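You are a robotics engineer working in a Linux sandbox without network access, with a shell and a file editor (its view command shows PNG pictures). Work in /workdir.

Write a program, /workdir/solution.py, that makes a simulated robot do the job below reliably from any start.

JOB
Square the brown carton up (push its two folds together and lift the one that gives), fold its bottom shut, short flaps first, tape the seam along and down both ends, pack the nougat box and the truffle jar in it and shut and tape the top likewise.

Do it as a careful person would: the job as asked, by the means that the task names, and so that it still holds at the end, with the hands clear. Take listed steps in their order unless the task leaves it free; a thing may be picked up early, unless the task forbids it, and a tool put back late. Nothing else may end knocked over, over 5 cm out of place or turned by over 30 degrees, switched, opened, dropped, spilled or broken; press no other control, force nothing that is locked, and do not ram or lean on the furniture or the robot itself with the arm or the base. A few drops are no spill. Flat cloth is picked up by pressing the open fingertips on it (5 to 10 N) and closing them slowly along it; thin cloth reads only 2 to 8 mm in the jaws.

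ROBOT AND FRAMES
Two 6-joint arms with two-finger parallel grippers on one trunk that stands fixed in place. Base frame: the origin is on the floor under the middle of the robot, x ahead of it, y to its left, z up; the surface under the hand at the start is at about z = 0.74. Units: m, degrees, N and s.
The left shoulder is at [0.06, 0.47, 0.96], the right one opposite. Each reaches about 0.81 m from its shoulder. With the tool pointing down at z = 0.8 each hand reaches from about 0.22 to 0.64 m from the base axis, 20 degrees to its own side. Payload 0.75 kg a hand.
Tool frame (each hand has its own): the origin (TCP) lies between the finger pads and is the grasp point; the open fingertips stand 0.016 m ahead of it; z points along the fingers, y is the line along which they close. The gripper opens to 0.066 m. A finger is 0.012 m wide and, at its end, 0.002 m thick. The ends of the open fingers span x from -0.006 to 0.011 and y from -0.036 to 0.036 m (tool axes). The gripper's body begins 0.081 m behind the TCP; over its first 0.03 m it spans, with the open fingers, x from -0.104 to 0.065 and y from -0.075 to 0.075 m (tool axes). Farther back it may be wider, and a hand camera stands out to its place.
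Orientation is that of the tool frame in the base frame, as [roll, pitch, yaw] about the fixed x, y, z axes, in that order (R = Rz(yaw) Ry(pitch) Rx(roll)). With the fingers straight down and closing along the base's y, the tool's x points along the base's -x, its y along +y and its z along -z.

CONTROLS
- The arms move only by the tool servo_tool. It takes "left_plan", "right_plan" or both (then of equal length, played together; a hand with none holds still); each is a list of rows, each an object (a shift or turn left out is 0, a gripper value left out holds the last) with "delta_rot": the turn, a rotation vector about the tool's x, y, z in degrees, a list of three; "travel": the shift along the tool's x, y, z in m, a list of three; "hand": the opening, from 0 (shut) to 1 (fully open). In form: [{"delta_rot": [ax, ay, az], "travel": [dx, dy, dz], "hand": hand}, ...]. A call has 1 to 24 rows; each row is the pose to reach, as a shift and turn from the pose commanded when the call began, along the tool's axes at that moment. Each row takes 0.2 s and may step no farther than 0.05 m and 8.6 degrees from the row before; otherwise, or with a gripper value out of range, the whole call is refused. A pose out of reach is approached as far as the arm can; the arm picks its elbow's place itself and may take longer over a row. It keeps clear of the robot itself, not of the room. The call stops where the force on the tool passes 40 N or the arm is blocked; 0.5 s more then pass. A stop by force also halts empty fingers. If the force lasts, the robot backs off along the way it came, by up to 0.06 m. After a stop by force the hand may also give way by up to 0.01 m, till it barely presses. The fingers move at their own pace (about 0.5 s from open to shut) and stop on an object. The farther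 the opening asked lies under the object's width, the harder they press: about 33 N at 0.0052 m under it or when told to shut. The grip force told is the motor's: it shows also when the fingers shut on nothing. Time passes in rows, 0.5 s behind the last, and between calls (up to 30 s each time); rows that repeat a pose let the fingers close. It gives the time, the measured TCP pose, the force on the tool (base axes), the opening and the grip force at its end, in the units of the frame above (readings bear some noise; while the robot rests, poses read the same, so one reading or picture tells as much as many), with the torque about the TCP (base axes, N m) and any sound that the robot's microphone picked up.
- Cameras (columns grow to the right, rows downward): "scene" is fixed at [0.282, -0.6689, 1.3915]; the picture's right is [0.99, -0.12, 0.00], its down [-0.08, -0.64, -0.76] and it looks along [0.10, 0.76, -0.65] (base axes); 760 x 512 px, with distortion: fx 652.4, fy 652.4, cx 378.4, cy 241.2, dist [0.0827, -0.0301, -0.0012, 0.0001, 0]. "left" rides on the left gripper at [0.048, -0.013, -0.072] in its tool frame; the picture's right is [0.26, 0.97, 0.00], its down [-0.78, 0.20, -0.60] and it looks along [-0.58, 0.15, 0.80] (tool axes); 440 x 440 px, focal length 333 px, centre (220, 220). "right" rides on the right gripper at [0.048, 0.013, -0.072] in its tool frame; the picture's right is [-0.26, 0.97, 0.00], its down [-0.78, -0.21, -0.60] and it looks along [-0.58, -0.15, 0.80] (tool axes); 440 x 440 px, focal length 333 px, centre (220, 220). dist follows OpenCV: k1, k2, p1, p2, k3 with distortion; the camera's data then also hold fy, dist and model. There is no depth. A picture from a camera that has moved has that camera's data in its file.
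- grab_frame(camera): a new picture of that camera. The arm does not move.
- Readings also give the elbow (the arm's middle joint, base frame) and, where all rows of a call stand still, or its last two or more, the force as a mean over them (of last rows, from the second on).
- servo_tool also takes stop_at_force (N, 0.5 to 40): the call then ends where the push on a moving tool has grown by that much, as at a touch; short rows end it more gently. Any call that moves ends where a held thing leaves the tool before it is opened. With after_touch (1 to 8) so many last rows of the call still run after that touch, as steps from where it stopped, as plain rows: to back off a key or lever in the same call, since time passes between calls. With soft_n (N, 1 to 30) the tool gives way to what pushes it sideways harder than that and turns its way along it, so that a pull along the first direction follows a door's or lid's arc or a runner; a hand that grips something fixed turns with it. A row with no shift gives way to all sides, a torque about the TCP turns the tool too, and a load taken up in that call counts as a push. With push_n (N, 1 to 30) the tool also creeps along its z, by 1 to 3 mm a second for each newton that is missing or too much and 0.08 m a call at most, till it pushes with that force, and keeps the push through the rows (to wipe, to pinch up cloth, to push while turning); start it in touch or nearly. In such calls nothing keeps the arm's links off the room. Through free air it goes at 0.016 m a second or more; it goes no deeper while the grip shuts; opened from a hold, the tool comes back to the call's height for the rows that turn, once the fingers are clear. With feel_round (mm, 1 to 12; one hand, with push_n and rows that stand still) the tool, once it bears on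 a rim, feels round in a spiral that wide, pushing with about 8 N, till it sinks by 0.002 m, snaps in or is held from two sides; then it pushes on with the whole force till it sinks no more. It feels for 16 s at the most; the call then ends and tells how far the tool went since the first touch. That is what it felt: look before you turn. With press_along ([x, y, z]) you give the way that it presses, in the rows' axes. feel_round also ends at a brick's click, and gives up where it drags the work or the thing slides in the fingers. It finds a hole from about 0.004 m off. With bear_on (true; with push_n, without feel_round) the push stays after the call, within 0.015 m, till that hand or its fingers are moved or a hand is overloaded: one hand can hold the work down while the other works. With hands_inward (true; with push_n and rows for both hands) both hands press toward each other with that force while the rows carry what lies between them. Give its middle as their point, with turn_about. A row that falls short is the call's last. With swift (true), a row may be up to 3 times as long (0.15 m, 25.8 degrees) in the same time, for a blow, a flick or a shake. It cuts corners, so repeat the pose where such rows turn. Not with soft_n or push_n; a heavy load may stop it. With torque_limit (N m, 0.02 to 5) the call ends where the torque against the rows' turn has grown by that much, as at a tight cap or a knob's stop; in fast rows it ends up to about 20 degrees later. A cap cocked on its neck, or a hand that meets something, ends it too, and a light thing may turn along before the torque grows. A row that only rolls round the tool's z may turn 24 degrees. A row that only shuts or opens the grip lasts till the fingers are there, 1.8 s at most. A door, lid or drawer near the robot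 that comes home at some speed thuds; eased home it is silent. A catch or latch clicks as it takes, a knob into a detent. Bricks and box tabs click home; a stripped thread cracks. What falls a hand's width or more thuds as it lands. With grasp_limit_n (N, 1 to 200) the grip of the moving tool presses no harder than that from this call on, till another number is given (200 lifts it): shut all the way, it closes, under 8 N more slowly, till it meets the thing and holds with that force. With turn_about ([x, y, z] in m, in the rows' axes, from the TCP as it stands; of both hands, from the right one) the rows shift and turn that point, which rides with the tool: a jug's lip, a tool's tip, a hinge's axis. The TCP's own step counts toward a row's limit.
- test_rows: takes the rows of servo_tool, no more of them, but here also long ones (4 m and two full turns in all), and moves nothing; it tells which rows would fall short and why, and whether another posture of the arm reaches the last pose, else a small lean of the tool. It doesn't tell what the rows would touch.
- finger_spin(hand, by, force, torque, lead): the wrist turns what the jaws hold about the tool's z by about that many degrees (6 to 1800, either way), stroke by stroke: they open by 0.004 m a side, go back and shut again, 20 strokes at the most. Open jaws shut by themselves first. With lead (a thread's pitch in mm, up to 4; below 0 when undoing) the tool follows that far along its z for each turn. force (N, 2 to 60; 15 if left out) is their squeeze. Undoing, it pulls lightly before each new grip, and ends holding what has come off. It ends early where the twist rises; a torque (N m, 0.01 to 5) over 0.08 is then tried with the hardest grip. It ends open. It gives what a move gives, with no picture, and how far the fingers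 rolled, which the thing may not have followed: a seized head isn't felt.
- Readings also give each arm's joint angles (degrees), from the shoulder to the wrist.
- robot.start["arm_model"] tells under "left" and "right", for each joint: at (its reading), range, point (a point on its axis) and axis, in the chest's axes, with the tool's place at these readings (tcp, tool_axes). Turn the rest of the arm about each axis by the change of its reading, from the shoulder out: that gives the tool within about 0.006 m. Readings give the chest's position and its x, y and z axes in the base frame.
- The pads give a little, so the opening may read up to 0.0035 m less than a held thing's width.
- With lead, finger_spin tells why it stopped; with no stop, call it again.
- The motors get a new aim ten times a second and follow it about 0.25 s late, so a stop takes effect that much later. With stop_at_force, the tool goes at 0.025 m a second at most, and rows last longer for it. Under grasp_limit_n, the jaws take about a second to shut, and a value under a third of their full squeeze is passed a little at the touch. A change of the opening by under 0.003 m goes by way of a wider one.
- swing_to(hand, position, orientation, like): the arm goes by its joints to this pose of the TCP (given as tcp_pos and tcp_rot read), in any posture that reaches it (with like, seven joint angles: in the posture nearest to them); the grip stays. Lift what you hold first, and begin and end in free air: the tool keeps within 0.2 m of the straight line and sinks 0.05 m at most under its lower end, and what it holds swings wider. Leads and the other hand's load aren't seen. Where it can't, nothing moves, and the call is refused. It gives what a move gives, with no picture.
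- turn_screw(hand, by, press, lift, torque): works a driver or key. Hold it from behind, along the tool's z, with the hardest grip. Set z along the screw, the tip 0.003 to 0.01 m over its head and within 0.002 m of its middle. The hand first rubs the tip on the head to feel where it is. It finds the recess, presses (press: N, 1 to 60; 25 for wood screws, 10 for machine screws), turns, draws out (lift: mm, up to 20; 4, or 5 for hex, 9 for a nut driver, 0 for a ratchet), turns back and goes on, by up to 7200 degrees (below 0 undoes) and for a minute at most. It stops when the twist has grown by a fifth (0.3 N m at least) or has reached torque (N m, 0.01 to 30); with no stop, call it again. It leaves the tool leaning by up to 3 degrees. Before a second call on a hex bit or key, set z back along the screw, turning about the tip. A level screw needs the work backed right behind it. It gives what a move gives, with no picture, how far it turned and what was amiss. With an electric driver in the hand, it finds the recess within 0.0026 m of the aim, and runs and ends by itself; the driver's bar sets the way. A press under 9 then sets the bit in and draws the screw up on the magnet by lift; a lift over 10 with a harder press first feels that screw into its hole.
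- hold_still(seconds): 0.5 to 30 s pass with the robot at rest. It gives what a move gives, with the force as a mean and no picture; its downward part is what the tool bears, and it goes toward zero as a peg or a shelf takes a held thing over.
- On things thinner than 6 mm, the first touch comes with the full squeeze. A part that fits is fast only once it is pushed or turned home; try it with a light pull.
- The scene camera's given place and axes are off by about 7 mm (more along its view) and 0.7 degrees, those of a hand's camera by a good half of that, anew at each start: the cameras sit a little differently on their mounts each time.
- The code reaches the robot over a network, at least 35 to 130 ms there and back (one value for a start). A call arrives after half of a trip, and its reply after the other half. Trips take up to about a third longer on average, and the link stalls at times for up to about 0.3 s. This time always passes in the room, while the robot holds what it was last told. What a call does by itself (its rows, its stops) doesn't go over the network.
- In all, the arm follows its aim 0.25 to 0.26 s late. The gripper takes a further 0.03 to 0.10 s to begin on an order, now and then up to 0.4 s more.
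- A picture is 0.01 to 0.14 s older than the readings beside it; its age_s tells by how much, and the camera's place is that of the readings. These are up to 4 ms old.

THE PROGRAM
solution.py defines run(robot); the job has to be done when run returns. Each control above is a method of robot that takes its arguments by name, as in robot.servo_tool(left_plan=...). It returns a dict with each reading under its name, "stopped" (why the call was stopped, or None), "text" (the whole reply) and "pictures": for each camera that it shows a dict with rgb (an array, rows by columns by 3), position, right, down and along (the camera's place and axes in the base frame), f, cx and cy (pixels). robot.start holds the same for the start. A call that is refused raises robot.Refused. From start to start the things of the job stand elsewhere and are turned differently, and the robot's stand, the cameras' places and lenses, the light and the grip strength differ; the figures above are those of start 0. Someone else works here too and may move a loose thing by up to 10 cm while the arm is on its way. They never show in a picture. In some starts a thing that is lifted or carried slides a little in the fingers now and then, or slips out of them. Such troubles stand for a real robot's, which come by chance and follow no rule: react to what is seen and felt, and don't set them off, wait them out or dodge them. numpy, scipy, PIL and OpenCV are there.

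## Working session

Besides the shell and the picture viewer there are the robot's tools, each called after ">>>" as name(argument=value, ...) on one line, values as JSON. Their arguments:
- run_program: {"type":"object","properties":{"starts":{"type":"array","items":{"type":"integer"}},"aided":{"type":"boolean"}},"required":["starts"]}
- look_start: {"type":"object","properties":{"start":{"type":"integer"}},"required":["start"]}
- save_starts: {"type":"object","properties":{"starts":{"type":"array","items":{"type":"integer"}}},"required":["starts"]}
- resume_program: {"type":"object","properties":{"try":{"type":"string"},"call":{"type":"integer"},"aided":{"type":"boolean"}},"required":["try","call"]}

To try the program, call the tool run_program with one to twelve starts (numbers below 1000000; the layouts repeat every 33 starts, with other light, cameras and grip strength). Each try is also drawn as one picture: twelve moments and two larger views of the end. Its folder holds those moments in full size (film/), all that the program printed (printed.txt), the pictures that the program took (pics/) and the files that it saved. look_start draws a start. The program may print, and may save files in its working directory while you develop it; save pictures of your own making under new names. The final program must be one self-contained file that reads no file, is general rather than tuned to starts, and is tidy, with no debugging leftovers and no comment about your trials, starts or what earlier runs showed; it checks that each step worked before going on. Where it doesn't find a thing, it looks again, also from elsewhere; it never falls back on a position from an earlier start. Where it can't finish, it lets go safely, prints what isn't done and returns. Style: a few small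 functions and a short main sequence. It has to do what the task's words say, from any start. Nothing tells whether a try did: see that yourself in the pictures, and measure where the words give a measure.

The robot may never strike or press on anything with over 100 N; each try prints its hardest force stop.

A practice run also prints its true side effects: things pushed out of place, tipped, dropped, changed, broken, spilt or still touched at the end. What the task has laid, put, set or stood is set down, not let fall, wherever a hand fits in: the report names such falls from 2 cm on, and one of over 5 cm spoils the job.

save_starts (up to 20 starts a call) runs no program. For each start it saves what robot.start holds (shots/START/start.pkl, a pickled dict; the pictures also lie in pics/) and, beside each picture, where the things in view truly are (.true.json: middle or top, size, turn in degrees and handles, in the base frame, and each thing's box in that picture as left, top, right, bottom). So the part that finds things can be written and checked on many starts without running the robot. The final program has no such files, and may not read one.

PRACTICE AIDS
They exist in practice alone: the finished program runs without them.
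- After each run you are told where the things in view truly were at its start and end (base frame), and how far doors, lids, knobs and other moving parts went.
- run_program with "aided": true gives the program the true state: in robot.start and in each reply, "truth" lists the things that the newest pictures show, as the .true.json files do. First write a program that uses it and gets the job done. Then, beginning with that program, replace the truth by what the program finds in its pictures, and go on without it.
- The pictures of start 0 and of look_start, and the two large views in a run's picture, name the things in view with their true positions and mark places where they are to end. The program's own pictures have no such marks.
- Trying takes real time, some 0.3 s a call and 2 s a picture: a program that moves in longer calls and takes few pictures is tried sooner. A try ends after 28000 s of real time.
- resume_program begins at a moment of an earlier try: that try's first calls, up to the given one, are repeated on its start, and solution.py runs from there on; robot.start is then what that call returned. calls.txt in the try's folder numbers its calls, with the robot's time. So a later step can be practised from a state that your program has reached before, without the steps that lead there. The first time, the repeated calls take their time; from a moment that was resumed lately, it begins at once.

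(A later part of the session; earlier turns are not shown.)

>>> run_program(starts=[100,101,102,103,105,106,107,108,109,110,112,130])

```text
start 100: the program ran to its end; ended at 1622 s after 736 calls; force stops 0; side effects: none; picture: runs/070_start100/film.png
truly, at the start (base frame, m): brown carton middle [0.414, -0.07, 0.742], turned -97.0 degrees; nougat box middle [0.44, 0.226, 0.757], turned 145.0 degrees; brown carton inside top [0.369, -0.065, 0.813], turned -97.0 degrees; truffle jar middle [0.292, -0.325, 0.776], turned 60.0 degrees; brown carton left bottom flap middle [0.336, -0.03, 0.748], turned to 0.0 degrees (shut 90.0, open 0.0); brown carton left wall middle [0.417, -0.04, 0.748], turned to 2.0 degrees (shut 90.0, open 0.0); brown carton front bottom flap middle [0.328, -0.06, 0.742], turned to 0.0 degrees (shut 90.0, open 0.0); brown carton back bottom flap middle [0.311, -0.198, 0.751], turned to 0.0 degrees (shut 90.0, open 0.0); brown carton left top flap middle [0.499, -0.051, 0.748], turned to 0.0 degrees (shut 90.0, open 0.0); brown carton right bottom flap middle [0.311, -0.229, 0.744], turned to -0.0 degrees (shut 90.0, open 0.0); brown carton back wall middle [0.396, -0.209, 0.751], turned to 178.0 degrees (shut 90.0, open 0.0); brown carton right wall middle [0.392, -0.239, 0.744], turned to 2.0 degrees (shut 90.0, open 0.0); brown carton front top flap middle [0.499, -0.081, 0.742], turned to 0.0 degrees (shut 90.0, open 0.0); brown carton back top flap middle [0.482, -0.22, 0.751], turned to 0.0 degrees (shut 90.0, open 0.0); brown carton right top flap middle [0.474, -0.249, 0.744], turned to -0.0 degrees (shut 90.0, open 0.0)
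truly, at the end (base frame, m): brown carton middle [0.351, -0.091, 0.792], turned 157.0 degrees; red tape gun middle [0.411, -0.491, 0.769], turned 6.0 degrees
truly, parts that move: brown carton left bottom flap turns from 90 (shut) to 0 (open) degrees: 0 at the start, 0 to 138.9 on the way, 89.7 at the end; brown carton left wall turns from 90 (shut) to 0 (open) degrees: 2 at the start, 2 to 135 on the way, 89.8 at the end; brown carton front bottom flap turns from 90 (shut) to 0 (open) degrees: 0 at the start, -1.5 to 90.4 on the way, 90 at the end; brown carton back bottom flap turns from 90 (shut) to 0 (open) degrees: 0 at the start, -10.6 to 90.4 on the way, 90 at the end; brown carton left top flap turns from 90 (shut) to 0 (open) degrees: 0 at the start, 0 to 141.1 on the way, 90 at the end; brown carton right bottom flap turns from 90 (shut) to 0 (open) degrees: -0 at the start, -0 to 138.6 on the way, 89.7 at the end; brown carton back wall turns from 90 (shut) to 0 (open) degrees: 178 at the start, 45 to 178 on the way, 90.2 at the end; brown carton right wall turns from 90 (shut) to 0 (open) degrees: 2 at the start, 2 to 135 on the way, 89.8 at the end
While moving the nougat box aside: the nougat box slipped out of the fingers.
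While packing the truffle jar: the truffle jar is no longer where it was.

start 101: the program ran to its end; ended at 1612 s after 716 calls; force stops 0; side effects: none; picture: runs/070_start101/film.png
truly, at the start (base frame, m): brown carton middle [0.373, 0.005, 0.742], turned -12.0 degrees; nougat box middle [0.422, 0.269, 0.757], turned 134.0 degrees; brown carton inside top [0.364, -0.039, 0.813], turned -12.0 degrees; truffle jar middle [0.295, -0.324, 0.776], turned 114.0 degrees; brown carton left top flap middle [0.361, 0.092, 0.748], turned to 0.0 degrees (shut 90.0, open 0.0); brown carton front top flap middle [0.392, 0.089, 0.742], turned to 0.0 degrees (shut 90.0, open 0.0); brown carton left wall middle [0.344, 0.011, 0.748], turned to 2.0 degrees (shut 90.0, open 0.0); brown carton left bottom flap middle [0.326, -0.069, 0.748], turned to 0.0 degrees (shut 90.0, open 0.0); brown carton back top flap middle [0.528, 0.06, 0.751], turned to 0.0 degrees (shut 90.0, open 0.0); brown carton front bottom flap middle [0.355, -0.079, 0.742], turned to 0.0 degrees (shut 90.0, open 0.0); brown carton back wall middle [0.51, -0.025, 0.751], turned to 178.0 degrees (shut 90.0, open 0.0); brown carton back bottom flap middle [0.492, -0.109, 0.751], turned to 0.0 degrees (shut 90.0, open 0.0); brown carton right bottom flap middle [0.522, -0.112, 0.744], turned to -0.0 degrees (shut 90.0, open 0.0)
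truly, at the end (base frame, m): brown carton middle [0.343, -0.096, 0.792], turned 157.0 degrees; red tape gun middle [0.44, -0.464, 0.769], turned 6.0 degrees; brown carton front top flap middle [0.357, -0.063, 0.843], turned to 90.3 degrees (shut 90.0, open 0.0)
truly, parts that move: brown carton left top flap turns from 90 (shut) to 0 (open) degrees: 0 at the start, 0 to 141 on the way, 90 at the end; brown carton front top flap turns from 90 (shut) to 0 (open) degrees: 0 at the start, -112.3 to 90.4 on the way, 90.3 at the end; brown carton left wall turns from 90 (shut) to 0 (open) degrees: 2 at the start, 2 to 135 on the way, 89.4 at the end; brown carton left bottom flap turns from 90 (shut) to 0 (open) degrees: 0 at the start, 0 to 138.7 on the way, 89.7 at the end; brown carton back top flap turns from 90 (shut) to 0 (open) degrees: 0 at the start, -108.4 to 90.4 on the way, 90.3 at the end; brown carton front bottom flap turns from 90 (shut) to 0 (open) degrees: 0 at the start, -1.2 to 90.4 on the way, 90 at the end; brown carton back wall turns from 90 (shut) to 0 (open) degrees: 178 at the start, 45 to 178 on the way, 90.6 at the end; brown carton back bottom flap turns from 90 (shut) to 0 (open) degrees: 0 at the start, -11.5 to 90.4 on the way, 90 at the end

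start 102: the program ran to its end; ended at 1654 s after 715 calls; force stops 0; side effects: none; picture: runs/070_start102/film.png
truly, at the start (base frame, m): nougat box middle [0.391, 0.363, 0.757], turned -78.0 degrees; brown carton inside top [0.26, 0.151, 0.813], turned -73.0 degrees; truffle jar middle [0.403, -0.203, 0.776], turned 168.0 degrees; brown carton back wall middle [0.345, 0.03, 0.751], turned to 178.0 degrees (shut 90.0, open 0.0); brown carton back bottom flap middle [0.262, 0.005, 0.751], turned to 0.0 degrees (shut 90.0, open 0.0); brown carton back top flap middle [0.427, 0.056, 0.751], turned to 0.0 degrees (shut 90.0, open 0.0); brown carton right top flap middle [0.432, 0.026, 0.744], turned to -0.0 degrees (shut 90.0, open 0.0); brown carton front bottom flap middle [0.221, 0.138, 0.742], turned to 0.0 degrees (shut 90.0, open 0.0); brown carton front top flap middle [0.385, 0.19, 0.742], turned to 0.0 degrees (shut 90.0, open 0.0); brown carton left wall middle [0.294, 0.193, 0.748], turned to 2.0 degrees (shut 90.0, open 0.0); brown carton left bottom flap middle [0.215, 0.168, 0.748], turned to 0.0 degrees (shut 90.0, open 0.0); brown carton left top flap middle [0.373, 0.217, 0.748], turned to 0.0 degrees (shut 90.0, open 0.0); leaflet middle [0.691, 0.002, 0.873], turned -77.0 degrees; red tape gun middle [0.5, -0.335, 0.769], turned 0.0 degrees; white wine bottle middle [0.787, 0.52, 0.89], turned -99.0 degrees
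truly, at the end (base frame, m): brown carton middle [0.347, -0.094, 0.792], turned 159.0 degrees; red tape gun middle [0.504, -0.34, 0.769], turned -2.0 degrees
truly, parts that move: brown carton back wall turns from 90 (shut) to 0 (open) degrees: 178 at the start, 45 to 178 on the way, 90.5 at the end; brown carton back bottom flap turns from 90 (shut) to 0 (open) degrees: 0 at the start, -12.8 to 90.4 on the way, 90 at the end; brown carton back top flap turns from 90 (shut) to 0 (open) degrees: 0 at the start, -107.4 to 90.4 on the way, 90.3 at the end; brown carton right top flap turns from 90 (shut) to 0 (open) degrees: -0 at the start, -0 to 138.6 on the way, 90 at the end; brown carton front bottom flap turns from 90 (shut) to 0 (open) degrees: 0 at the start, -1.5 to 90.4 on the way, 90 at the end; brown carton front top flap turns from 90 (shut) to 0 (open) degrees: 0 at the start, -111.3 to 90.4 on the way, 90.3 at the end; brown carton left wall turns from 90 (shut) to 0 (open) degrees: 2 at the start, 2 to 135 on the way, 89.5 at the end; brown carton left bottom flap turns from 90 (shut) to 0 (open) degrees: 0 at the start, 0 to 138.6 on the way, 89.7 at the end
While moving the truffle jar aside: the truffle jar is no longer where it was.

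start 103: the program ran to its end; ended at 1590 s after 693 calls; force stops 0; side effects: none; picture: runs/070_start103/film.png
truly, at the start (base frame, m): nougat box middle [0.369, 0.284, 0.757], turned -163.0 degrees; brown carton inside top [0.262, 0.056, 0.813], turned -66.0 degrees; truffle jar middle [0.334, -0.243, 0.776], turned 74.0 degrees; brown carton back wall middle [0.36, -0.053, 0.751], turned to 178.0 degrees (shut 90.0, open 0.0); brown carton back bottom flap middle [0.281, -0.088, 0.751], turned to 0.0 degrees (shut 90.0, open 0.0); brown carton back top flap middle [0.439, -0.018, 0.751], turned to 0.0 degrees (shut 90.0, open 0.0); brown carton left top flap middle [0.366, 0.136, 0.748], turned to 0.0 degrees (shut 90.0, open 0.0); brown carton front bottom flap middle [0.224, 0.039, 0.742], turned to 0.0 degrees (shut 90.0, open 0.0); brown carton left wall middle [0.291, 0.102, 0.748], turned to 2.0 degrees (shut 90.0, open 0.0); brown carton left bottom flap middle [0.215, 0.069, 0.748], turned to 0.0 degrees (shut 90.0, open 0.0); brown carton front top flap middle [0.382, 0.11, 0.742], turned to 0.0 degrees (shut 90.0, open 0.0); leaflet middle [0.702, 0.0, 0.873], turned -95.0 degrees; red tape gun middle [0.399, -0.411, 0.769], turned 17.0 degrees
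truly, at the end (base frame, m): brown carton middle [0.342, -0.094, 0.792], turned 156.0 degrees; red tape gun middle [0.402, -0.41, 0.769], turned 16.0 degrees
truly, parts that move: brown carton back wall turns from 90 (shut) to 0 (open) degrees: 178 at the start, 45 to 178 on the way, 90.5 at the end; brown carton back bottom flap turns from 90 (shut) to 0 (open) degrees: 0 at the start, -12.2 to 90.4 on the way, 90 at the end; brown carton back top flap turns from 90 (shut) to 0 (open) degrees: 0 at the start, -107.9 to 90.4 on the way, 90.3 at the end; brown carton left top flap turns from 90 (shut) to 0 (open) degrees: 0 at the start, 0 to 140.6 on the way, 90 at the end; brown carton front bottom flap turns from 90 (shut) to 0 (open) degrees: 0 at the start, -1.6 to 90.4 on the way, 90 at the end; brown carton left wall turns from 90 (shut) to 0 (open) degrees: 2 at the start, 2 to 135 on the way, 89.5 at the end; brown carton left bottom flap turns from 90 (shut) to 0 (open) degrees: 0 at the start, 0 to 138.5 on the way, 89.7 at the end; brown carton front top flap turns from 90 (shut) to 0 (open) degrees: 0 at the start, -110.1 to 90.4 on the way, 90.3 at the end

start 105: the program ran to its end; ended at 1541 s after 688 calls; force stops 0; side effects: none; picture: runs/070_start105/film.png
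truly, at the start (base frame, m): brown carton middle [0.432, 0.104, 0.742], turned -75.0 degrees; nougat box middle [0.515, 0.321, 0.757], turned 102.0 degrees; brown carton inside top [0.389, 0.092, 0.813], turned -75.0 degrees; truffle jar middle [0.356, -0.245, 0.776], turned 146.0 degrees; brown carton left wall middle [0.424, 0.133, 0.748], turned to 2.0 degrees (shut 90.0, open 0.0); brown carton left bottom flap middle [0.345, 0.111, 0.748], turned to 0.0 degrees (shut 90.0, open 0.0); brown carton front bottom flap middle [0.349, 0.081, 0.742], turned to 0.0 degrees (shut 90.0, open 0.0); brown carton back bottom flap middle [0.386, -0.054, 0.751], turned to 0.0 degrees (shut 90.0, open 0.0); brown carton left top flap middle [0.504, 0.155, 0.748], turned to 0.0 degrees (shut 90.0, open 0.0); brown carton front top flap middle [0.516, 0.127, 0.742], turned to 0.0 degrees (shut 90.0, open 0.0); brown carton back wall middle [0.47, -0.031, 0.751], turned to 178.0 degrees (shut 90.0, open 0.0); brown carton back top flap middle [0.553, -0.008, 0.751], turned to 0.0 degrees (shut 90.0, open 0.0); red tape gun middle [0.584, -0.299, 0.769], turned -2.0 degrees
truly, at the end (base frame, m): brown carton middle [0.348, -0.1, 0.792], turned 158.0 degrees; red tape gun middle [0.587, -0.305, 0.769], turned -3.0 degrees; brown carton front top flap middle [0.362, -0.067, 0.843], turned to 90.3 degrees (shut 90.0, open 0.0)
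truly, parts that move: brown carton left wall turns from 90 (shut) to 0 (open) degrees: 2 at the start, 2 to 135 on the way, 89.4 at the end; brown carton left bottom flap turns from 90 (shut) to 0 (open) degrees: 0 at the start, 0 to 138.8 on the way, 89.7 at the end; brown carton front bottom flap turns from 90 (shut) to 0 (open) degrees: 0 at the start, -0.7 to 90.4 on the way, 90 at the end; brown carton back bottom flap turns from 90 (shut) to 0 (open) degrees: 0 at the start, -12.3 to 90.4 on the way, 90 at the end; brown carton left top flap turns from 90 (shut) to 0 (open) degrees: 0 at the start, 0 to 141.1 on the way, 90 at the end; brown carton front top flap turns from 90 (shut) to 0 (open) degrees: 0 at the start, -113.3 to 90.4 on the way, 90.3 at the end; brown carton back wall turns from 90 (shut) to 0 (open) degrees: 178 at the start, 45 to 178 on the way, 90.6 at the end; brown carton back top flap turns from 90 (shut) to 0 (open) degrees: 0 at the start, -106.7 to 90.4 on the way, 90.3 at the end

start 106: the program ran to its end; ended at 1612 s after 718 calls; force stops 0; side effects: none; picture: runs/070_start106/film.png
truly, at the start (base frame, m): brown carton middle [0.455, -0.03, 0.742], turned -90.0 degrees; nougat box middle [0.426, 0.117, 0.757], turned 6.0 degrees; brown carton inside top [0.41, -0.03, 0.813], turned -90.0 degrees; truffle jar middle [0.402, -0.317, 0.776], turned 110.0 degrees; brown carton left bottom flap middle [0.373, 0.0, 0.748], turned to 0.0 degrees (shut 90.0, open 0.0); brown carton front bottom flap middle [0.369, -0.03, 0.742], turned to 0.0 degrees (shut 90.0, open 0.0); brown carton left wall middle [0.455, 0.0, 0.748], turned to 2.0 degrees (shut 90.0, open 0.0); brown carton left top flap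 middle [0.537, 0.0, 0.748], turned to 0.0 degrees (shut 90.0, open 0.0); brown carton back bottom flap middle [0.369, -0.17, 0.751], turned to 0.0 degrees (shut 90.0, open 0.0); brown carton front top flap middle [0.541, -0.03, 0.742], turned to 0.0 degrees (shut 90.0, open 0.0); brown carton right bottom flap middle [0.373, -0.2, 0.744], turned to -0.0 degrees (shut 90.0, open 0.0); brown carton back wall middle [0.455, -0.17, 0.751], turned to 178.0 degrees (shut 90.0, open 0.0); brown carton right wall middle [0.455, -0.2, 0.744], turned to 2.0 degrees (shut 90.0, open 0.0); brown carton back top flap middle [0.541, -0.17, 0.751], turned to 0.0 degrees (shut 90.0, open 0.0); brown carton right top flap middle [0.537, -0.2, 0.744], turned to -0.0 degrees (shut 90.0, open 0.0)
truly, at the end (base frame, m): brown carton middle [0.348, -0.094, 0.792], turned 158.0 degrees; red tape gun middle [0.487, -0.466, 0.769], turned 10.0 degrees
truly, parts that move: brown carton left bottom flap turns from 90 (shut) to 0 (open) degrees: 0 at the start, 0 to 138.8 on the way, 89.7 at the end; brown carton front bottom flap turns from 90 (shut) to 0 (open) degrees: 0 at the start, -1.5 to 90.4 on the way, 90 at the end; brown carton left wall turns from 90 (shut) to 0 (open) degrees: 2 at the start, 2 to 135 on the way, 89.8 at the end; brown carton left top flap turns from 90 (shut) to 0 (open) degrees: 0 at the start, 0 to 141 on the way, 90 at the end; brown carton back bottom flap turns from 90 (shut) to 0 (open) degrees: 0 at the start, -11.3 to 90.4 on the way, 90 at the end; brown carton front top flap turns from 90 (shut) to 0 (open) degrees: 0 at the start, -111.8 to 90.4 on the way, 90.3 at the end; brown carton right bottom flap turns from 90 (shut) to 0 (open) degrees: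 -0 at the start, -0 to 138.5 on the way, 89.7 at the end; brown carton back wall turns from 90 (shut) to 0 (open) degrees: 178 at the start, 45 to 178 on the way, 90.2 at the end
While moving the truffle jar aside: the truffle jar is no longer where it was.

start 107: the program ran to its end; ended at 1576 s after 690 calls; force stops 0; side effects: none; picture: runs/070_start107/film.png
truly, at the start (base frame, m): brown carton middle [0.408, 0.042, 0.742], turned -89.0 degrees; nougat box middle [0.508, 0.234, 0.757], turned 47.0 degrees; brown carton inside top [0.363, 0.042, 0.813], turned -89.0 degrees; truffle jar middle [0.457, -0.275, 0.776], turned -11.0 degrees; brown carton back bottom flap middle [0.323, -0.098, 0.751], turned to 0.0 degrees (shut 90.0, open 0.0); brown carton back wall middle [0.409, -0.098, 0.751], turned to 178.0 degrees (shut 90.0, open 0.0); brown carton left bottom flap middle [0.325, 0.072, 0.748], turned to 0.0 degrees (shut 90.0, open 0.0); brown carton front bottom flap middle [0.322, 0.042, 0.742], turned to 0.0 degrees (shut 90.0, open 0.0); brown carton back top flap middle [0.495, -0.097, 0.751], turned to 0.0 degrees (shut 90.0, open 0.0); brown carton left wall middle [0.408, 0.073, 0.748], turned to 2.0 degrees (shut 90.0, open 0.0); brown carton left top flap middle [0.49, 0.073, 0.748], turned to 0.0 degrees (shut 90.0, open 0.0); brown carton front top flap middle [0.494, 0.043, 0.742], turned to 0.0 degrees (shut 90.0, open 0.0); red tape gun middle [0.489, -0.416, 0.769], turned 10.0 degrees
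truly, at the end (base frame, m): brown carton middle [0.352, -0.093, 0.792], turned 157.0 degrees; red tape gun middle [0.491, -0.42, 0.769], turned 8.0 degrees
truly, parts that move: brown carton back bottom flap turns from 90 (shut) to 0 (open) degrees: 0 at the start, -12.1 to 90.4 on the way, 90 at the end; brown carton back wall turns from 90 (shut) to 0 (open) degrees: 178 at the start, 45 to 178 on the way, 90.1 at the end; brown carton left bottom flap turns from 90 (shut) to 0 (open) degrees: 0 at the start, 0 to 138.8 on the way, 89.7 at the end; brown carton front bottom flap turns from 90 (shut) to 0 (open) degrees: 0 at the start, -0.9 to 90.4 on the way, 90 at the end; brown carton back top flap turns from 90 (shut) to 0 (open) degrees: 0 at the start, -106.9 to 90.4 on the way, 90.3 at the end; brown carton left wall turns from 90 (shut) to 0 (open) degrees: 2 at the start, 2 to 135 on the way, 89.9 at the end; brown carton left top flap turns from 90 (shut) to 0 (open) degrees: 0 at the start, 0 to 140.7 on the way, 90 at the end; brown carton front top flap turns from 90 (shut) to 0 (open) degrees: 0 at the start, -110.7 to 90.4 on the way, 90.2 at the end

start 108: the program ran to its end; ended at 1558 s after 689 calls; force stops 0; side effects: none; picture: runs/070_start108/film.png
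truly, at the start (base frame, m): brown carton middle [0.491, -0.004, 0.742], turned -104.0 degrees; nougat box middle [0.489, 0.26, 0.757], turned 167.0 degrees; brown carton inside top [0.447, 0.007, 0.813], turned -104.0 degrees; truffle jar middle [0.351, -0.26, 0.776], turned -36.0 degrees; brown carton left bottom flap middle [0.418, 0.045, 0.748], turned to 0.0 degrees (shut 90.0, open 0.0); brown carton front bottom flap middle [0.407, 0.016, 0.742], turned to 0.0 degrees (shut 90.0, open 0.0); brown carton back bottom flap middle [0.374, -0.119, 0.751], turned to 0.0 degrees (shut 90.0, open 0.0); brown carton left wall middle [0.498, 0.025, 0.748], turned to 2.0 degrees (shut 90.0, open 0.0); brown carton back wall middle [0.458, -0.14, 0.751], turned to 178.0 degrees (shut 90.0, open 0.0); brown carton left top flap middle [0.578, 0.006, 0.748], turned to 0.0 degrees (shut 90.0, open 0.0); brown carton front top flap middle [0.575, -0.024, 0.742], turned to 0.0 degrees (shut 90.0, open 0.0); brown carton back top flap middle [0.542, -0.16, 0.751], turned to 0.0 degrees (shut 90.0, open 0.0)
truly, at the end (base frame, m): brown carton middle [0.353, -0.095, 0.792], turned 159.0 degrees; red tape gun middle [0.503, -0.407, 0.769], turned 10.0 degrees; brown carton front top flap middle [0.366, -0.062, 0.843], turned to 90.3 degrees (shut 90.0, open 0.0)
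truly, parts that move: brown carton left bottom flap turns from 90 (shut) to 0 (open) degrees: 0 at the start, 0 to 138.7 on the way, 89.7 at the end; brown carton front bottom flap turns from 90 (shut) to 0 (open) degrees: 0 at the start, -1 to 90.4 on the way, 90 at the end; brown carton back bottom flap turns from 90 (shut) to 0 (open) degrees: 0 at the start, -12.7 to 90.4 on the way, 90 at the end; brown carton left wall turns from 90 (shut) to 0 (open) degrees: 2 at the start, 2 to 135 on the way, 89.9 at the end; brown carton back wall turns from 90 (shut) to 0 (open) degrees: 178 at the start, 45 to 178 on the way, 90.1 at the end; brown carton left top flap turns from 90 (shut) to 0 (open) degrees: 0 at the start, 0 to 141.3 on the way, 90 at the end; brown carton front top flap turns from 90 (shut) to 0 (open) degrees: 0 at the start, -113.1 to 90.4 on the way, 90.3 at the end; brown carton back top flap turns from 90 (shut) to 0 (open) degrees: 0 at the start, -107.4 to 90.4 on the way, 90.3 at the end

start 109: the program ran to its end; ended at 1608 s after 713 calls; force stops 0; side effects: none; picture: runs/070_start109/film.png
truly, at the start (base frame, m): brown carton middle [0.436, -0.08, 0.742], turned -59.0 degrees; nougat box middle [0.584, 0.269, 0.757], turned -153.0 degrees; brown carton inside top [0.398, -0.103, 0.813], turned -59.0 degrees; truffle jar middle [0.587, -0.317, 0.776], turned -92.0 degrees; brown carton back bottom flap middle [0.433, -0.244, 0.751], turned to 0.0 degrees (shut 90.0, open 0.0); brown carton back wall middle [0.507, -0.201, 0.751], turned to 178.0 degrees (shut 90.0, open 0.0); brown carton front bottom flap middle [0.362, -0.124, 0.742], turned to 0.0 degrees (shut 90.0, open 0.0); brown carton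 left bottom flap middle [0.35, -0.096, 0.748], turned to 0.0 degrees (shut 90.0, open 0.0); brown carton left wall middle [0.421, -0.054, 0.748], turned to 2.0 degrees (shut 90.0, open 0.0); brown carton back top flap middle [0.582, -0.157, 0.751], turned to 0.0 degrees (shut 90.0, open 0.0); brown carton front top flap middle [0.511, -0.036, 0.742], turned to 0.0 degrees (shut 90.0, open 0.0); brown carton left top flap middle [0.492, -0.012, 0.748], turned to 0.0 degrees (shut 90.0, open 0.0); red tape gun middle [0.538, -0.49, 0.769], turned 5.0 degrees
truly, at the end (base frame, m): brown carton middle [0.365, -0.094, 0.792], turned 158.0 degrees; red tape gun middle [0.541, -0.492, 0.769], turned 4.0 degrees
truly, parts that move: brown carton back bottom flap turns from 90 (shut) to 0 (open) degrees: 0 at the start, -12.6 to 90.4 on the way, 90 at the end; brown carton back wall turns from 90 (shut) to 0 (open) degrees: 178 at the start, 45 to 178 on the way, 90.5 at the end; brown carton front bottom flap turns from 90 (shut) to 0 (open) degrees: 0 at the start, -0.2 to 90.4 on the way, 90 at the end; brown carton left bottom flap turns from 90 (shut) to 0 (open) degrees: 0 at the start, 0 to 138.3 on the way, 89.7 at the end; brown carton left wall turns from 90 (shut) to 0 (open) degrees: 2 at the start, 2 to 135 on the way, 89.5 at the end; brown carton back top flap turns from 90 (shut) to 0 (open) degrees: 0 at the start, -107.6 to 90.4 on the way, 90.3 at the end; brown carton front top flap turns from 90 (shut) to 0 (open) degrees: 0 at the start, -111.1 to 90.4 on the way, 90.3 at the end; brown carton left top flap turns from 90 (shut) to 0 (open) degrees: 0 at the start, 0 to 140.9 on the way, 90 at the end
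While moving the truffle jar aside: the truffle jar is no longer where it was.

start 110: the program ran to its end; ended at 1608 s after 708 calls; force stops 0; side effects: none; picture: runs/070_start110/film.png
truly, at the start (base frame, m): brown carton middle [0.349, 0.027, 0.742], turned -91.0 degrees; nougat box middle [0.409, 0.255, 0.757], turned -92.0 degrees; brown carton inside top [0.304, 0.027, 0.813], turned -91.0 degrees; truffle jar middle [0.293, -0.256, 0.776], turned -81.0 degrees; brown carton back wall middle [0.347, -0.113, 0.751], turned to 178.0 degrees (shut 90.0, open 0.0); brown carton back bottom flap middle [0.261, -0.112, 0.751], turned to 0.0 degrees (shut 90.0, open 0.0); brown carton back top flap middle [0.434, -0.114, 0.751], turned to 0.0 degrees (shut 90.0, open 0.0); brown carton left bottom flap middle [0.266, 0.058, 0.748], turned to 0.0 degrees (shut 90.0, open 0.0); brown carton left wall middle [0.349, 0.057, 0.748], turned to 2.0 degrees (shut 90.0, open 0.0); brown carton front bottom flap middle [0.262, 0.028, 0.742], turned to 0.0 degrees (shut 90.0, open 0.0); brown carton front top flap middle [0.435, 0.026, 0.742], turned to 0.0 degrees (shut 90.0, open 0.0); brown carton left top flap middle [0.431, 0.056, 0.748], turned to 0.0 degrees (shut 90.0, open 0.0); red tape gun middle [0.413, -0.442, 0.769], turned -5.0 degrees
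truly, at the end (base frame, m): brown carton middle [0.33, -0.099, 0.792], turned 157.0 degrees; red tape gun middle [0.413, -0.443, 0.769], turned -5.0 degrees; brown carton front top flap middle [0.344, -0.066, 0.843], turned to 90.3 degrees (shut 90.0, open 0.0)
truly, parts that move: brown carton back wall turns from 90 (shut) to 0 (open) degrees: 178 at the start, 45 to 178 on the way, 90.4 at the end; brown carton back bottom flap turns from 90 (shut) to 0 (open) degrees: 0 at the start, -12.7 to 90.4 on the way, 90 at the end; brown carton back top flap turns from 90 (shut) to 0 (open) degrees: 0 at the start, -107.6 to 90.4 on the way, 90.3 at the end; brown carton left bottom flap turns from 90 (shut) to 0 (open) degrees: 0 at the start, 0 to 138.5 on the way, 89.7 at the end; brown carton left wall turns from 90 (shut) to 0 (open) degrees: 2 at the start, 2 to 135 on the way, 89.6 at the end; brown carton front bottom flap turns from 90 (shut) to 0 (open) degrees: 0 at the start, -0.5 to 90.4 on the way, 90 at the end; brown carton front top flap turns from 90 (shut) to 0 (open) degrees: 0 at the start, -109.9 to 90.4 on the way, 90.3 at the end; brown carton left top flap turns from 90 (shut) to 0 (open) degrees: 0 at the start, 0 to 140.5 on the way, 90 at the end
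While packing the truffle jar: the truffle jar is no longer where it was.

start 112: the program ran to its end; ended at 1425 s after 614 calls; force stops 0; side effects: none; picture: runs/070_start112/film.png
truly, at the start (base frame, m): nougat box middle [0.408, 0.182, 0.757], turned 118.0 degrees; brown carton inside top [0.37, -0.068, 0.813], turned -111.0 degrees; truffle jar middle [0.315, -0.356, 0.776], turned 167.0 degrees; brown carton back top flap middle [0.442, -0.246, 0.751], turned to 0.0 degrees (shut 90.0, open 0.0); brown carton back wall middle [0.361, -0.215, 0.751], turned to 178.0 degrees (shut 90.0, open 0.0); brown carton back bottom flap middle [0.28, -0.184, 0.751], turned to 0.0 degrees (shut 90.0, open 0.0); brown carton front top flap middle [0.492, -0.115, 0.742], turned to 0.0 degrees (shut 90.0, open 0.0); brown carton left bottom flap middle [0.345, -0.027, 0.748], turned to 0.0 degrees (shut 90.0, open 0.0); brown carton left top flap middle [0.499, -0.086, 0.748], turned to 0.0 degrees (shut 90.0, open 0.0); red tape gun middle [0.455, -0.506, 0.769], turned -13.0 degrees; brown carton front bottom flap middle [0.331, -0.053, 0.742], turned to 0.0 degrees (shut 90.0, open 0.0); brown carton left wall middle [0.422, -0.056, 0.748], turned to 2.0 degrees (shut 90.0, open 0.0); leaflet middle [0.666, -0.051, 0.873], turned -92.0 degrees
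truly, at the end (base frame, m): brown carton middle [0.355, -0.081, 0.861], turned -29.0 degrees; nougat box middle [0.421, 0.39, 0.757], turned 0.0 degrees; brown carton inside top [0.391, -0.018, 0.906], turned -29.0 degrees; truffle jar middle [0.33, -0.602, 0.776], turned 34.0 degrees; red tape gun middle [0.485, -0.505, 0.769], turned -21.0 degrees; brown carton front bottom flap middle [0.373, -0.05, 0.912], turned to 90.3 degrees (shut 90.0, open 0.0)
truly, parts that move: brown carton back top flap turns from 90 (shut) to 0 (open) degrees: 0 at the start, 0 to 4.3 on the way, 1.3 at the end; brown carton back wall turns from 90 (shut) to 0 (open) degrees: 178 at the start, 45 to 178 on the way, 90.1 at the end; brown carton back bottom flap turns from 90 (shut) to 0 (open) degrees: 0 at the start, -11.5 to 90.4 on the way, 90.3 at the end; brown carton front top flap turns from 90 (shut) to 0 (open) degrees: 0 at the start, -2.5 to 4.3 on the way, 0.5 at the end; brown carton left bottom flap turns from 90 (shut) to 0 (open) degrees: 0 at the start, 0 to 138.6 on the way, 90 at the end; brown carton left top flap turns from 90 (shut) to 0 (open) degrees: 0 at the start, 0 to 0 on the way, 0 at the end; brown carton front bottom flap turns from 90 (shut) to 0 (open) degrees: 0 at the start, -1.5 to 90.4 on the way, 90.3 at the end; brown carton left wall turns from 90 (shut) to 0 (open) degrees: 2 at the start, 2 to 135 on the way, 89.9 at the end
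While taping the bottom: the tape does not run along the seam and down both ends.
While taping the bottom: the tape does not run along the seam and down both ends.
While taping the bottom: the tape does not run along the seam and down both ends.
While taping the bottom: the tape does not run along the seam and down both ends.
Not done: taping the bottom, turning the carton over, spreading the long flaps, packing the nougat box, packing the truffle jar, folding the short top flaps, folding the long top flaps, taping the top, putting the tape gun back

start 130: the program ran to its end; ended at 1688 s after 741 calls; force stops 0; side effects: none; picture: runs/070_start130/film.png
truly, at the start (base frame, m): brown carton middle [0.297, 0.007, 0.742], turned 7.0 degrees; nougat box middle [0.333, 0.309, 0.757], turned -80.0 degrees; brown carton inside top [0.302, -0.037, 0.813], turned 7.0 degrees; truffle jar middle [0.347, -0.15, 0.776], turned -83.0 degrees; brown carton back bottom flap middle [0.446, -0.063, 0.751], turned to 0.0 degrees (shut 90.0, open 0.0); brown carton front bottom flap middle [0.307, -0.079, 0.742], turned to 0.0 degrees (shut 90.0, open 0.0); brown carton left bottom flap middle [0.276, -0.078, 0.748], turned to 0.0 degrees (shut 90.0, open 0.0); brown carton right bottom flap middle [0.475, -0.056, 0.744], turned to -0.0 degrees (shut 90.0, open 0.0); brown carton back top flap middle [0.426, 0.109, 0.751], turned to 0.0 degrees (shut 90.0, open 0.0); red tape gun middle [0.489, -0.337, 0.769], turned 24.0 degrees; brown carton back wall middle [0.436, 0.023, 0.751], turned to 178.0 degrees (shut 90.0, open 0.0); brown carton left wall middle [0.267, 0.003, 0.748], turned to 2.0 degrees (shut 90.0, open 0.0); brown carton front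 top flap middle [0.287, 0.093, 0.742], turned to 0.0 degrees (shut 90.0, open 0.0); brown carton left top flap middle [0.257, 0.085, 0.748], turned to 0.0 degrees (shut 90.0, open 0.0); leaflet middle [0.683, 0.138, 0.873], turned -76.0 degrees
truly, at the end (base frame, m): brown carton middle [0.35, -0.094, 0.792], turned 157.0 degrees; red tape gun middle [0.49, -0.337, 0.769], turned 23.0 degrees; brown carton front top flap middle [0.364, -0.061, 0.843], turned to 90.3 degrees (shut 90.0, open 0.0)
truly, parts that move: brown carton back bottom flap turns from 90 (shut) to 0 (open) degrees: 0 at the start, -12.4 to 90.4 on the way, 90 at the end; brown carton front bottom flap turns from 90 (shut) to 0 (open) degrees: 0 at the start, -1.2 to 90.4 on the way, 90 at the end; brown carton left bottom flap turns from 90 (shut) to 0 (open) degrees: 0 at the start, 0 to 138.6 on the way, 89.7 at the end; brown carton right bottom flap turns from 90 (shut) to 0 (open) degrees: -0 at the start, -0.1 to 138.4 on the way, 89.7 at the end; brown carton back top flap turns from 90 (shut) to 0 (open) degrees: 0 at the start, -107.1 to 90.4 on the way, 90.3 at the end; brown carton back wall turns from 90 (shut) to 0 (open) degrees: 178 at the start, 45 to 178 on the way, 90.5 at the end; brown carton left wall turns from 90 (shut) to 0 (open) degrees: 2 at the start, 2 to 135 on the way, 89.5 at the end; brown carton front top flap turns from 90 (shut) to 0 (open) degrees: 0 at the start, -110.9 to 90.4 on the way, 90.3 at the end
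While packing the truffle jar: the truffle jar slipped out of the fingers.
```

```bash
cd /workdir; for d in runs/070*; do echo "== $d $(ls $d/pics/*.png | wc -l): $(cat $d/printed.txt)"; done
```

```text
== runs/070_start100 151: While moving the nougat box aside: the nougat box slipped out of the fingers.
While packing the truffle jar: the truffle jar is no longer where it was.
== runs/070_start101 149: 
== runs/070_start102 148: While moving the truffle jar aside: the truffle jar is no longer where it was.
== runs/070_start103 145: 
== runs/070_start105 145: 
== runs/070_start106 149: While moving the truffle jar aside: the truffle jar is no longer where it was.
== runs/070_start107 145: 
== runs/070_start108 145: 
== runs/070_start109 147: While moving the truffle jar aside: the truffle jar is no longer where it was.
== runs/070_start110 147: While packing the truffle jar: the truffle jar is no longer where it was.
== runs/070_start112 120: While taping the bottom: the tape does not run along the seam and down both ends.
While taping the bottom: the tape does not run along the seam and down both ends.
While taping the bottom: the tape does not run along the seam and down both ends.
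While taping the bottom: the tape does not run along the seam and down both ends.
Not done: taping the bottom, turning the carton over, spreading the long flaps, packing the nougat box, packing the truffle jar, folding the short top flaps, folding the long top flaps, taping the top, putting the tape gun back
== runs/070_start130 153: While packing the truffle jar: the truffle jar slipped out of the fingers.
```

```bash
cd /workdir; ls runs | tail -15; ls runs/070_start112; ls runs/070_start112/pics | tail -40; cat runs/070_start112/printed.txt
```

```text
069_start55
069_start57
069_start58
070_start100
070_start101
070_start102
070_start103
070_start105
070_start106
070_start107
070_start108
070_start109
070_start110
070_start112
070_start130
calls.txt
film
film.png
pics
printed.txt
solution.py
528_left.json
528_left.png
529_right.json
529_right.png
533_right.json
533_right.png
538_right.json
538_right.png
543_right.json
543_right.png
548_left.json
548_left.png
559_left.json
559_left.png
579_right.json
579_right.png
589_left.json
589_left.png
590_right.json
590_right.png
604_left.json
604_left.png
605_right.json
605_right.png
609_right.json
609_right.png
614_right.json
614_right.png
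619_right.json
619_right.png
624_left.json
624_left.png
634_left.json
634_left.png
653_right.json
653_right.png
664_left.json
664_left.png
665_right.json
665_right.png
While taping the bottom: the tape does not run along the seam and down both ends.
While taping the bottom: the tape does not run along the seam and down both ends.
While taping the bottom: the tape does not run along the seam and down both ends.
While taping the bottom: the tape does not run along the seam and down both ends.
Not done: taping the bottom, turning the carton over, spreading the long flaps, packing the nougat box, packing the truffle jar, folding the short top flaps, folding the long top flaps, taping the top, putting the tape gun back
```

```bash
cd /workdir; cat part/9_tape.py; cat part/9z_main.py
```

```text
# ---------------------------------------------------------------- taping

ROLLER, TAIL = 0.012, 0.042  # the roller's radius; how far the tape goes down each end
END = LENGTH / 2 + BOARD + ROLLER  # from the carton's middle to the roller on an end wall
SLANT = 35  # of the fingers on the handle; the gun's weight may pull it on to 53
HANDLE = np.array([-0.19, 0.034, 0, 0, SLANT, 0])


def gun_grip(state):
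    """The tool's pose in the gun's frame: its place, and its turns about x, y and z."""
    return pose(state[:3], rot([state[3], 0, state[5]]) @ lean(X, -state[4]))


def grip_seen(rig, eye, expected=HANDLE):
    """How far the gun has slid and drooped in the right hand, seen by either hand's camera."""
    view, = rig.look([eye])
    tool, near = rig.right.tool(), eye is rig.right
    spread = np.array([0.01, 0.001 * near, 0.003, near, 4, near])

    def parts(state):
        return gun_parts(tool @ np.linalg.inv(gun_grip(state)), GLOSSY if near else TAPE)

    def merit(change):
        return agreement([view], parts(expected + change * spread)) - 0.01 * np.linalg.norm(change)

    change = max(product(range(-5, 1), [0], [0], [0], range(-1, 6), [0]), key=merit)
    state = fit([view], Shape("held gun", parts, spread, 0), expected + change * spread)
    if agreement([view], parts(state)) < 0.65:
        raise Trouble("the tape gun does not sit in the hand")
    carry(rig.right, GUN, rig.right.held[1], moved(gun_grip(state), 0.029 * Z))
    return state


def take_gun(rig):
    arm, grip = rig.right, pose(GRIPS[GUN].point, lean(X, -SLANT))
    if any(apart(on_table(watch(rig, GUN, [arm])), on_table(rig.gun_rest)) > [0.04, 10]):
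        slide_gun(rig, rig.gun_rest)
    close_on(rig, arm, GUN, grip)
    lift(rig, arm, GUN, grip, 0.19)


def lay_gun_down(rig):
    """Set the drooping roller on the table, then lower the handle round it."""
    arm, place, foot = rig.right, rig.gun_rest, np.array([ROLLER, 0, -0.029])
    rig.travel(arm, on_table(place, 0.19) @ gun_grip(HANDLE))
    state = grip_seen(rig, arm)
    handle = state[:3] - foot
    path = [on_table(place, 0.029) @ pose(foot + rot(Y, droop) @ handle, lean(X, -SLANT))
            for droop in np.linspace(state[4] - SLANT, 0, 6)]
    rig.move({arm: [moved(path[0], 0.04 * Z), path[0]]}, 0.06)
    arm.weight = 0
    rig.move({arm: path[1:]}, 0.05)
    let_go(rig, arm, GUN, place, 0.1)


def pressing(top, out, aside, tilt, height, force):
    """A waypoint with the open fingertips over the carton's top, so far from its middle."""
    spot = aside * out + height * Z
    return top @ placing(FINGERTIP + 0.008 * X, spot, lean(out, tilt)), -force * Z


def hold_shut(rig, top):
    """Press both long flaps down near one end, a finger on each."""
    arm = rig.left
    rig.grip([arm], OPEN)
    come_to(rig, {arm: pressing(top, -X, 0.05, 50, 0.06, 0)})
    for angle in range(50, 91, 10):
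        arm.opening = WIDTH + BOARD - 0.108 * sin(angle)
        rig.move({arm: [pressing(top, -X, 0.05, 50, 0.054 * cos(angle), 0.3 * (angle - 40))]}, 0.04)
    rig.move({arm: [(arm.goal, -20 * Z)]})


def hold_aside(rig, top):
    """Leave the seam free and hold the carton down beside it."""
    arm = rig.left
    rig.move({arm: [arm.goal, pressing(top, -X, 0.05, 58, 0.05, 0)]})
    rig.grip([arm], OPEN)
    rig.travel(arm, pressing(top, Y, 0.08, 50, 0.07, 0)[0])
    stages = (0.02, 0), (0, 0), (0, 20)
    rig.move({arm: [pressing(top, Y, 0.058, 50, *stage) for stage in stages]}, 0.05)


def rolling(top, state, x, z, slope, push_x=0, push_z=0):
    """A waypoint with the roller in the plane of the seam; at the far end the gun may lean back."""
    aside = np.interp(x, [0.084, END], [0, max(0, state[4] - 50)])
    gun = top @ pose([x, 0, z], rot(X, aside) @ rot(Y, slope) @ rot(X, 90))
    return gun @ gun_grip(state), top[:3, :3] @ [push_x, 0, push_z]


def draw_tape(rig, top):
    """Roll the tape up the far end, along the seam and down the near end, and cut it there."""
    arm, state = rig.right, grip_seen(rig, rig.right)

    def roll(*stages):
        rig.move({arm: [rolling(top, state, *stage) for stage in stages]}, 0.04)

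    rig.travel(arm, rolling(top @ pose(-0.1 * Y), state, END + 0.03, 0.028, 85)[0])
    hold_shut(rig, top)
    roll((END + 0.017, 0.028, 84))
    state = grip_seen(rig, rig.left, state)
    arm.contact = np.linalg.inv(gun_grip(state))[:3, 3]
    rig.heard = ""
    for force in (7.5, 9, 11):
        if "rip" not in rig.heard:
            roll((END + 0.025, -TAIL, 92), (END + 0.003, -TAIL, 99), (END, -TAIL, 99, -force),
                 (END, -0.009, 99, -force), (END, -0.006, 98))
    roll((END + 0.003, 0.022, 88), (0.087, 0.022, 78), (0.084, ROLLER, 76, -1, -6),
         (0.03, ROLLER, 70, -1, -6))
    hold_aside(rig, top)
    roll((-0.04, ROLLER, 55, -1, -6), (-0.092, ROLLER, 40, -1, -6), (-0.102, 0.013, 38),
         (-END - 0.014, ROLLER, 35), (-END - 0.014, -0.017, 35), (-END, -0.017, 35, 6.5),
         (-END, -TAIL, 35, 6.5, -1), (-END, -TAIL, 46, 6), (-END, -TAIL, 56, 4),
         (-END - 0.03, -TAIL, 56))
    roll((-END - 0.03, 0.03, 60))
    arm.contact = FINGERTIP
    rig.move({rig.left: [rig.left.goal, moved(rig.left.goal, 0.08 * Z + 0.04 * top[:3, 1])]})


def shows_tape(view, points, across):
    """At which of these points a strip is warmer in colour than the card on both sides of it."""
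    rgb = cv2.blur(view.rgb, (5, 5))
    pixels = view.pixels(points + np.outer([-0.01, 0.01, -0.045, 0.045], across)[:, None])
    red, _, blue = np.moveaxis(cv2.remap(rgb, np.float32(pixels), None, cv2.INTER_LINEAR), 2, 0)
    warmth = np.log((red + 4) / (blue + 4))
    return warmth[:2].min(0) - warmth[2:].max(0) > 0.08


def is_taped(rig):
    """Look at the seam from above and at both ends."""
    state = watch(rig, CARTON, rig.arms)
    if state[UPPER::2].min() < 70:
        return False
    ends, across, views = hinges(rig, state, 1), on_table(state)[:3, 1], rig.look(rig.arms)
    for arm, (_, edge, out) in ends.items():
        poses = islice(viewpoints(rig, arm, edge, 0.22), 60)
        rig.travel(arm, max(poses, key=lambda T: unit((T @ arm.mount)[:3, 3] - edge) @ out))
        views += rig.look([arm])
        rig.travel(arm, arm.home)
        if not all(shows_tape(views[-1], edge - np.outer([0.008, 0.016, 0.024], Z), across)):
            return False
    seam = np.linspace(*[hinge.middle + 0.005 * Z for hinge in ends.values()], 14)[1:-1]
    return np.any([shows_tape(view, seam, across) for view in views], axis=0).mean() > 0.8


def tape(rig):
    if is_taped(rig):
        return
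    take_gun(rig)
    draw_tape(rig, carton_pose(rig.things[CARTON]) @ pose(0.052 * Z))
    rig.things[CARTON][UPPER:] = 90
    rig.travel(rig.left, rig.left.home)
    lay_gun_down(rig)
    if not is_taped(rig):
        raise Trouble("the tape does not run along the seam and down both ends")


# ---------------------------------------------------------------- the job

TRIES = 4
STEPS = [("finding the things", survey),
         ("moving the tape gun aside", ready_gun),
         ("moving the truffle jar aside", partial(put_aside, shape=JAR)),
         ("moving the nougat box aside", partial(put_aside, shape=NOUGAT)),
         ("lining the flat carton up", line_up),
         ("squaring the carton", square),
         ("standing the carton up", stand_up),
         ("folding the short bottom flaps", fold_short_flaps),
         ("turning the carton for taping", turn_for_taping),
         ("folding the long bottom flaps", fold_long_flaps),
         ("taping the bottom", tape),
         ("turning the carton over", turn_over),
         ("spreading the long flaps", spread_flaps),
         ("packing the nougat box", partial(pack, shape=NOUGAT)),
         ("packing the truffle jar", partial(pack, shape=JAR)),
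         ("folding the short top flaps", fold_short_flaps),
         ("folding the long top flaps", fold_long_flaps),
         ("taping the top", tape),
         ("putting the tape gun back", tidy_up)]


def back_off(rig):
    """Take the hands off the work and put back what they hold."""
    rig.relax()
    for arm in rig.arms:
        arm.contact = FINGERTIP
        if not arm.held:
            rig.grip([arm], min(OPEN, arm.gap + 0.012))
        rig.move({arm: [moved(arm.goal, 0.03 * Z - 0.04 * arm.goal[:3, 2])]}, 0.05)
    for arm in rig.arms:
        if arm.held and arm.held[0] == GUN:
            lay_gun_down(rig)
        elif arm.held:
            set_down(rig, arm, arm.held[1], on_table(arm.held[1]) @ arm.held[2])
        rig.travel(arm, arm.home)


def works(rig, name, step):
    try:
        step(rig)
    except (Trouble, rig.robot.Refused) as trouble:
        print(f"While {name}: {trouble}.")
        return False
    return True


def attempt(rig, name, step):
    for _ in range(TRIES):
        if works(rig, name, step):
            return True
        if not any(works(rig, "backing off", back_off) for _ in range(TRIES)):
            break
    return False


def run(robot):
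    rig = Rig(robot)
    for i, (name, step) in enumerate(STEPS):
        if not attempt(rig, name, step):
            print("Not done:", ", ".join(name for name, _ in STEPS[i:]))
            break
```

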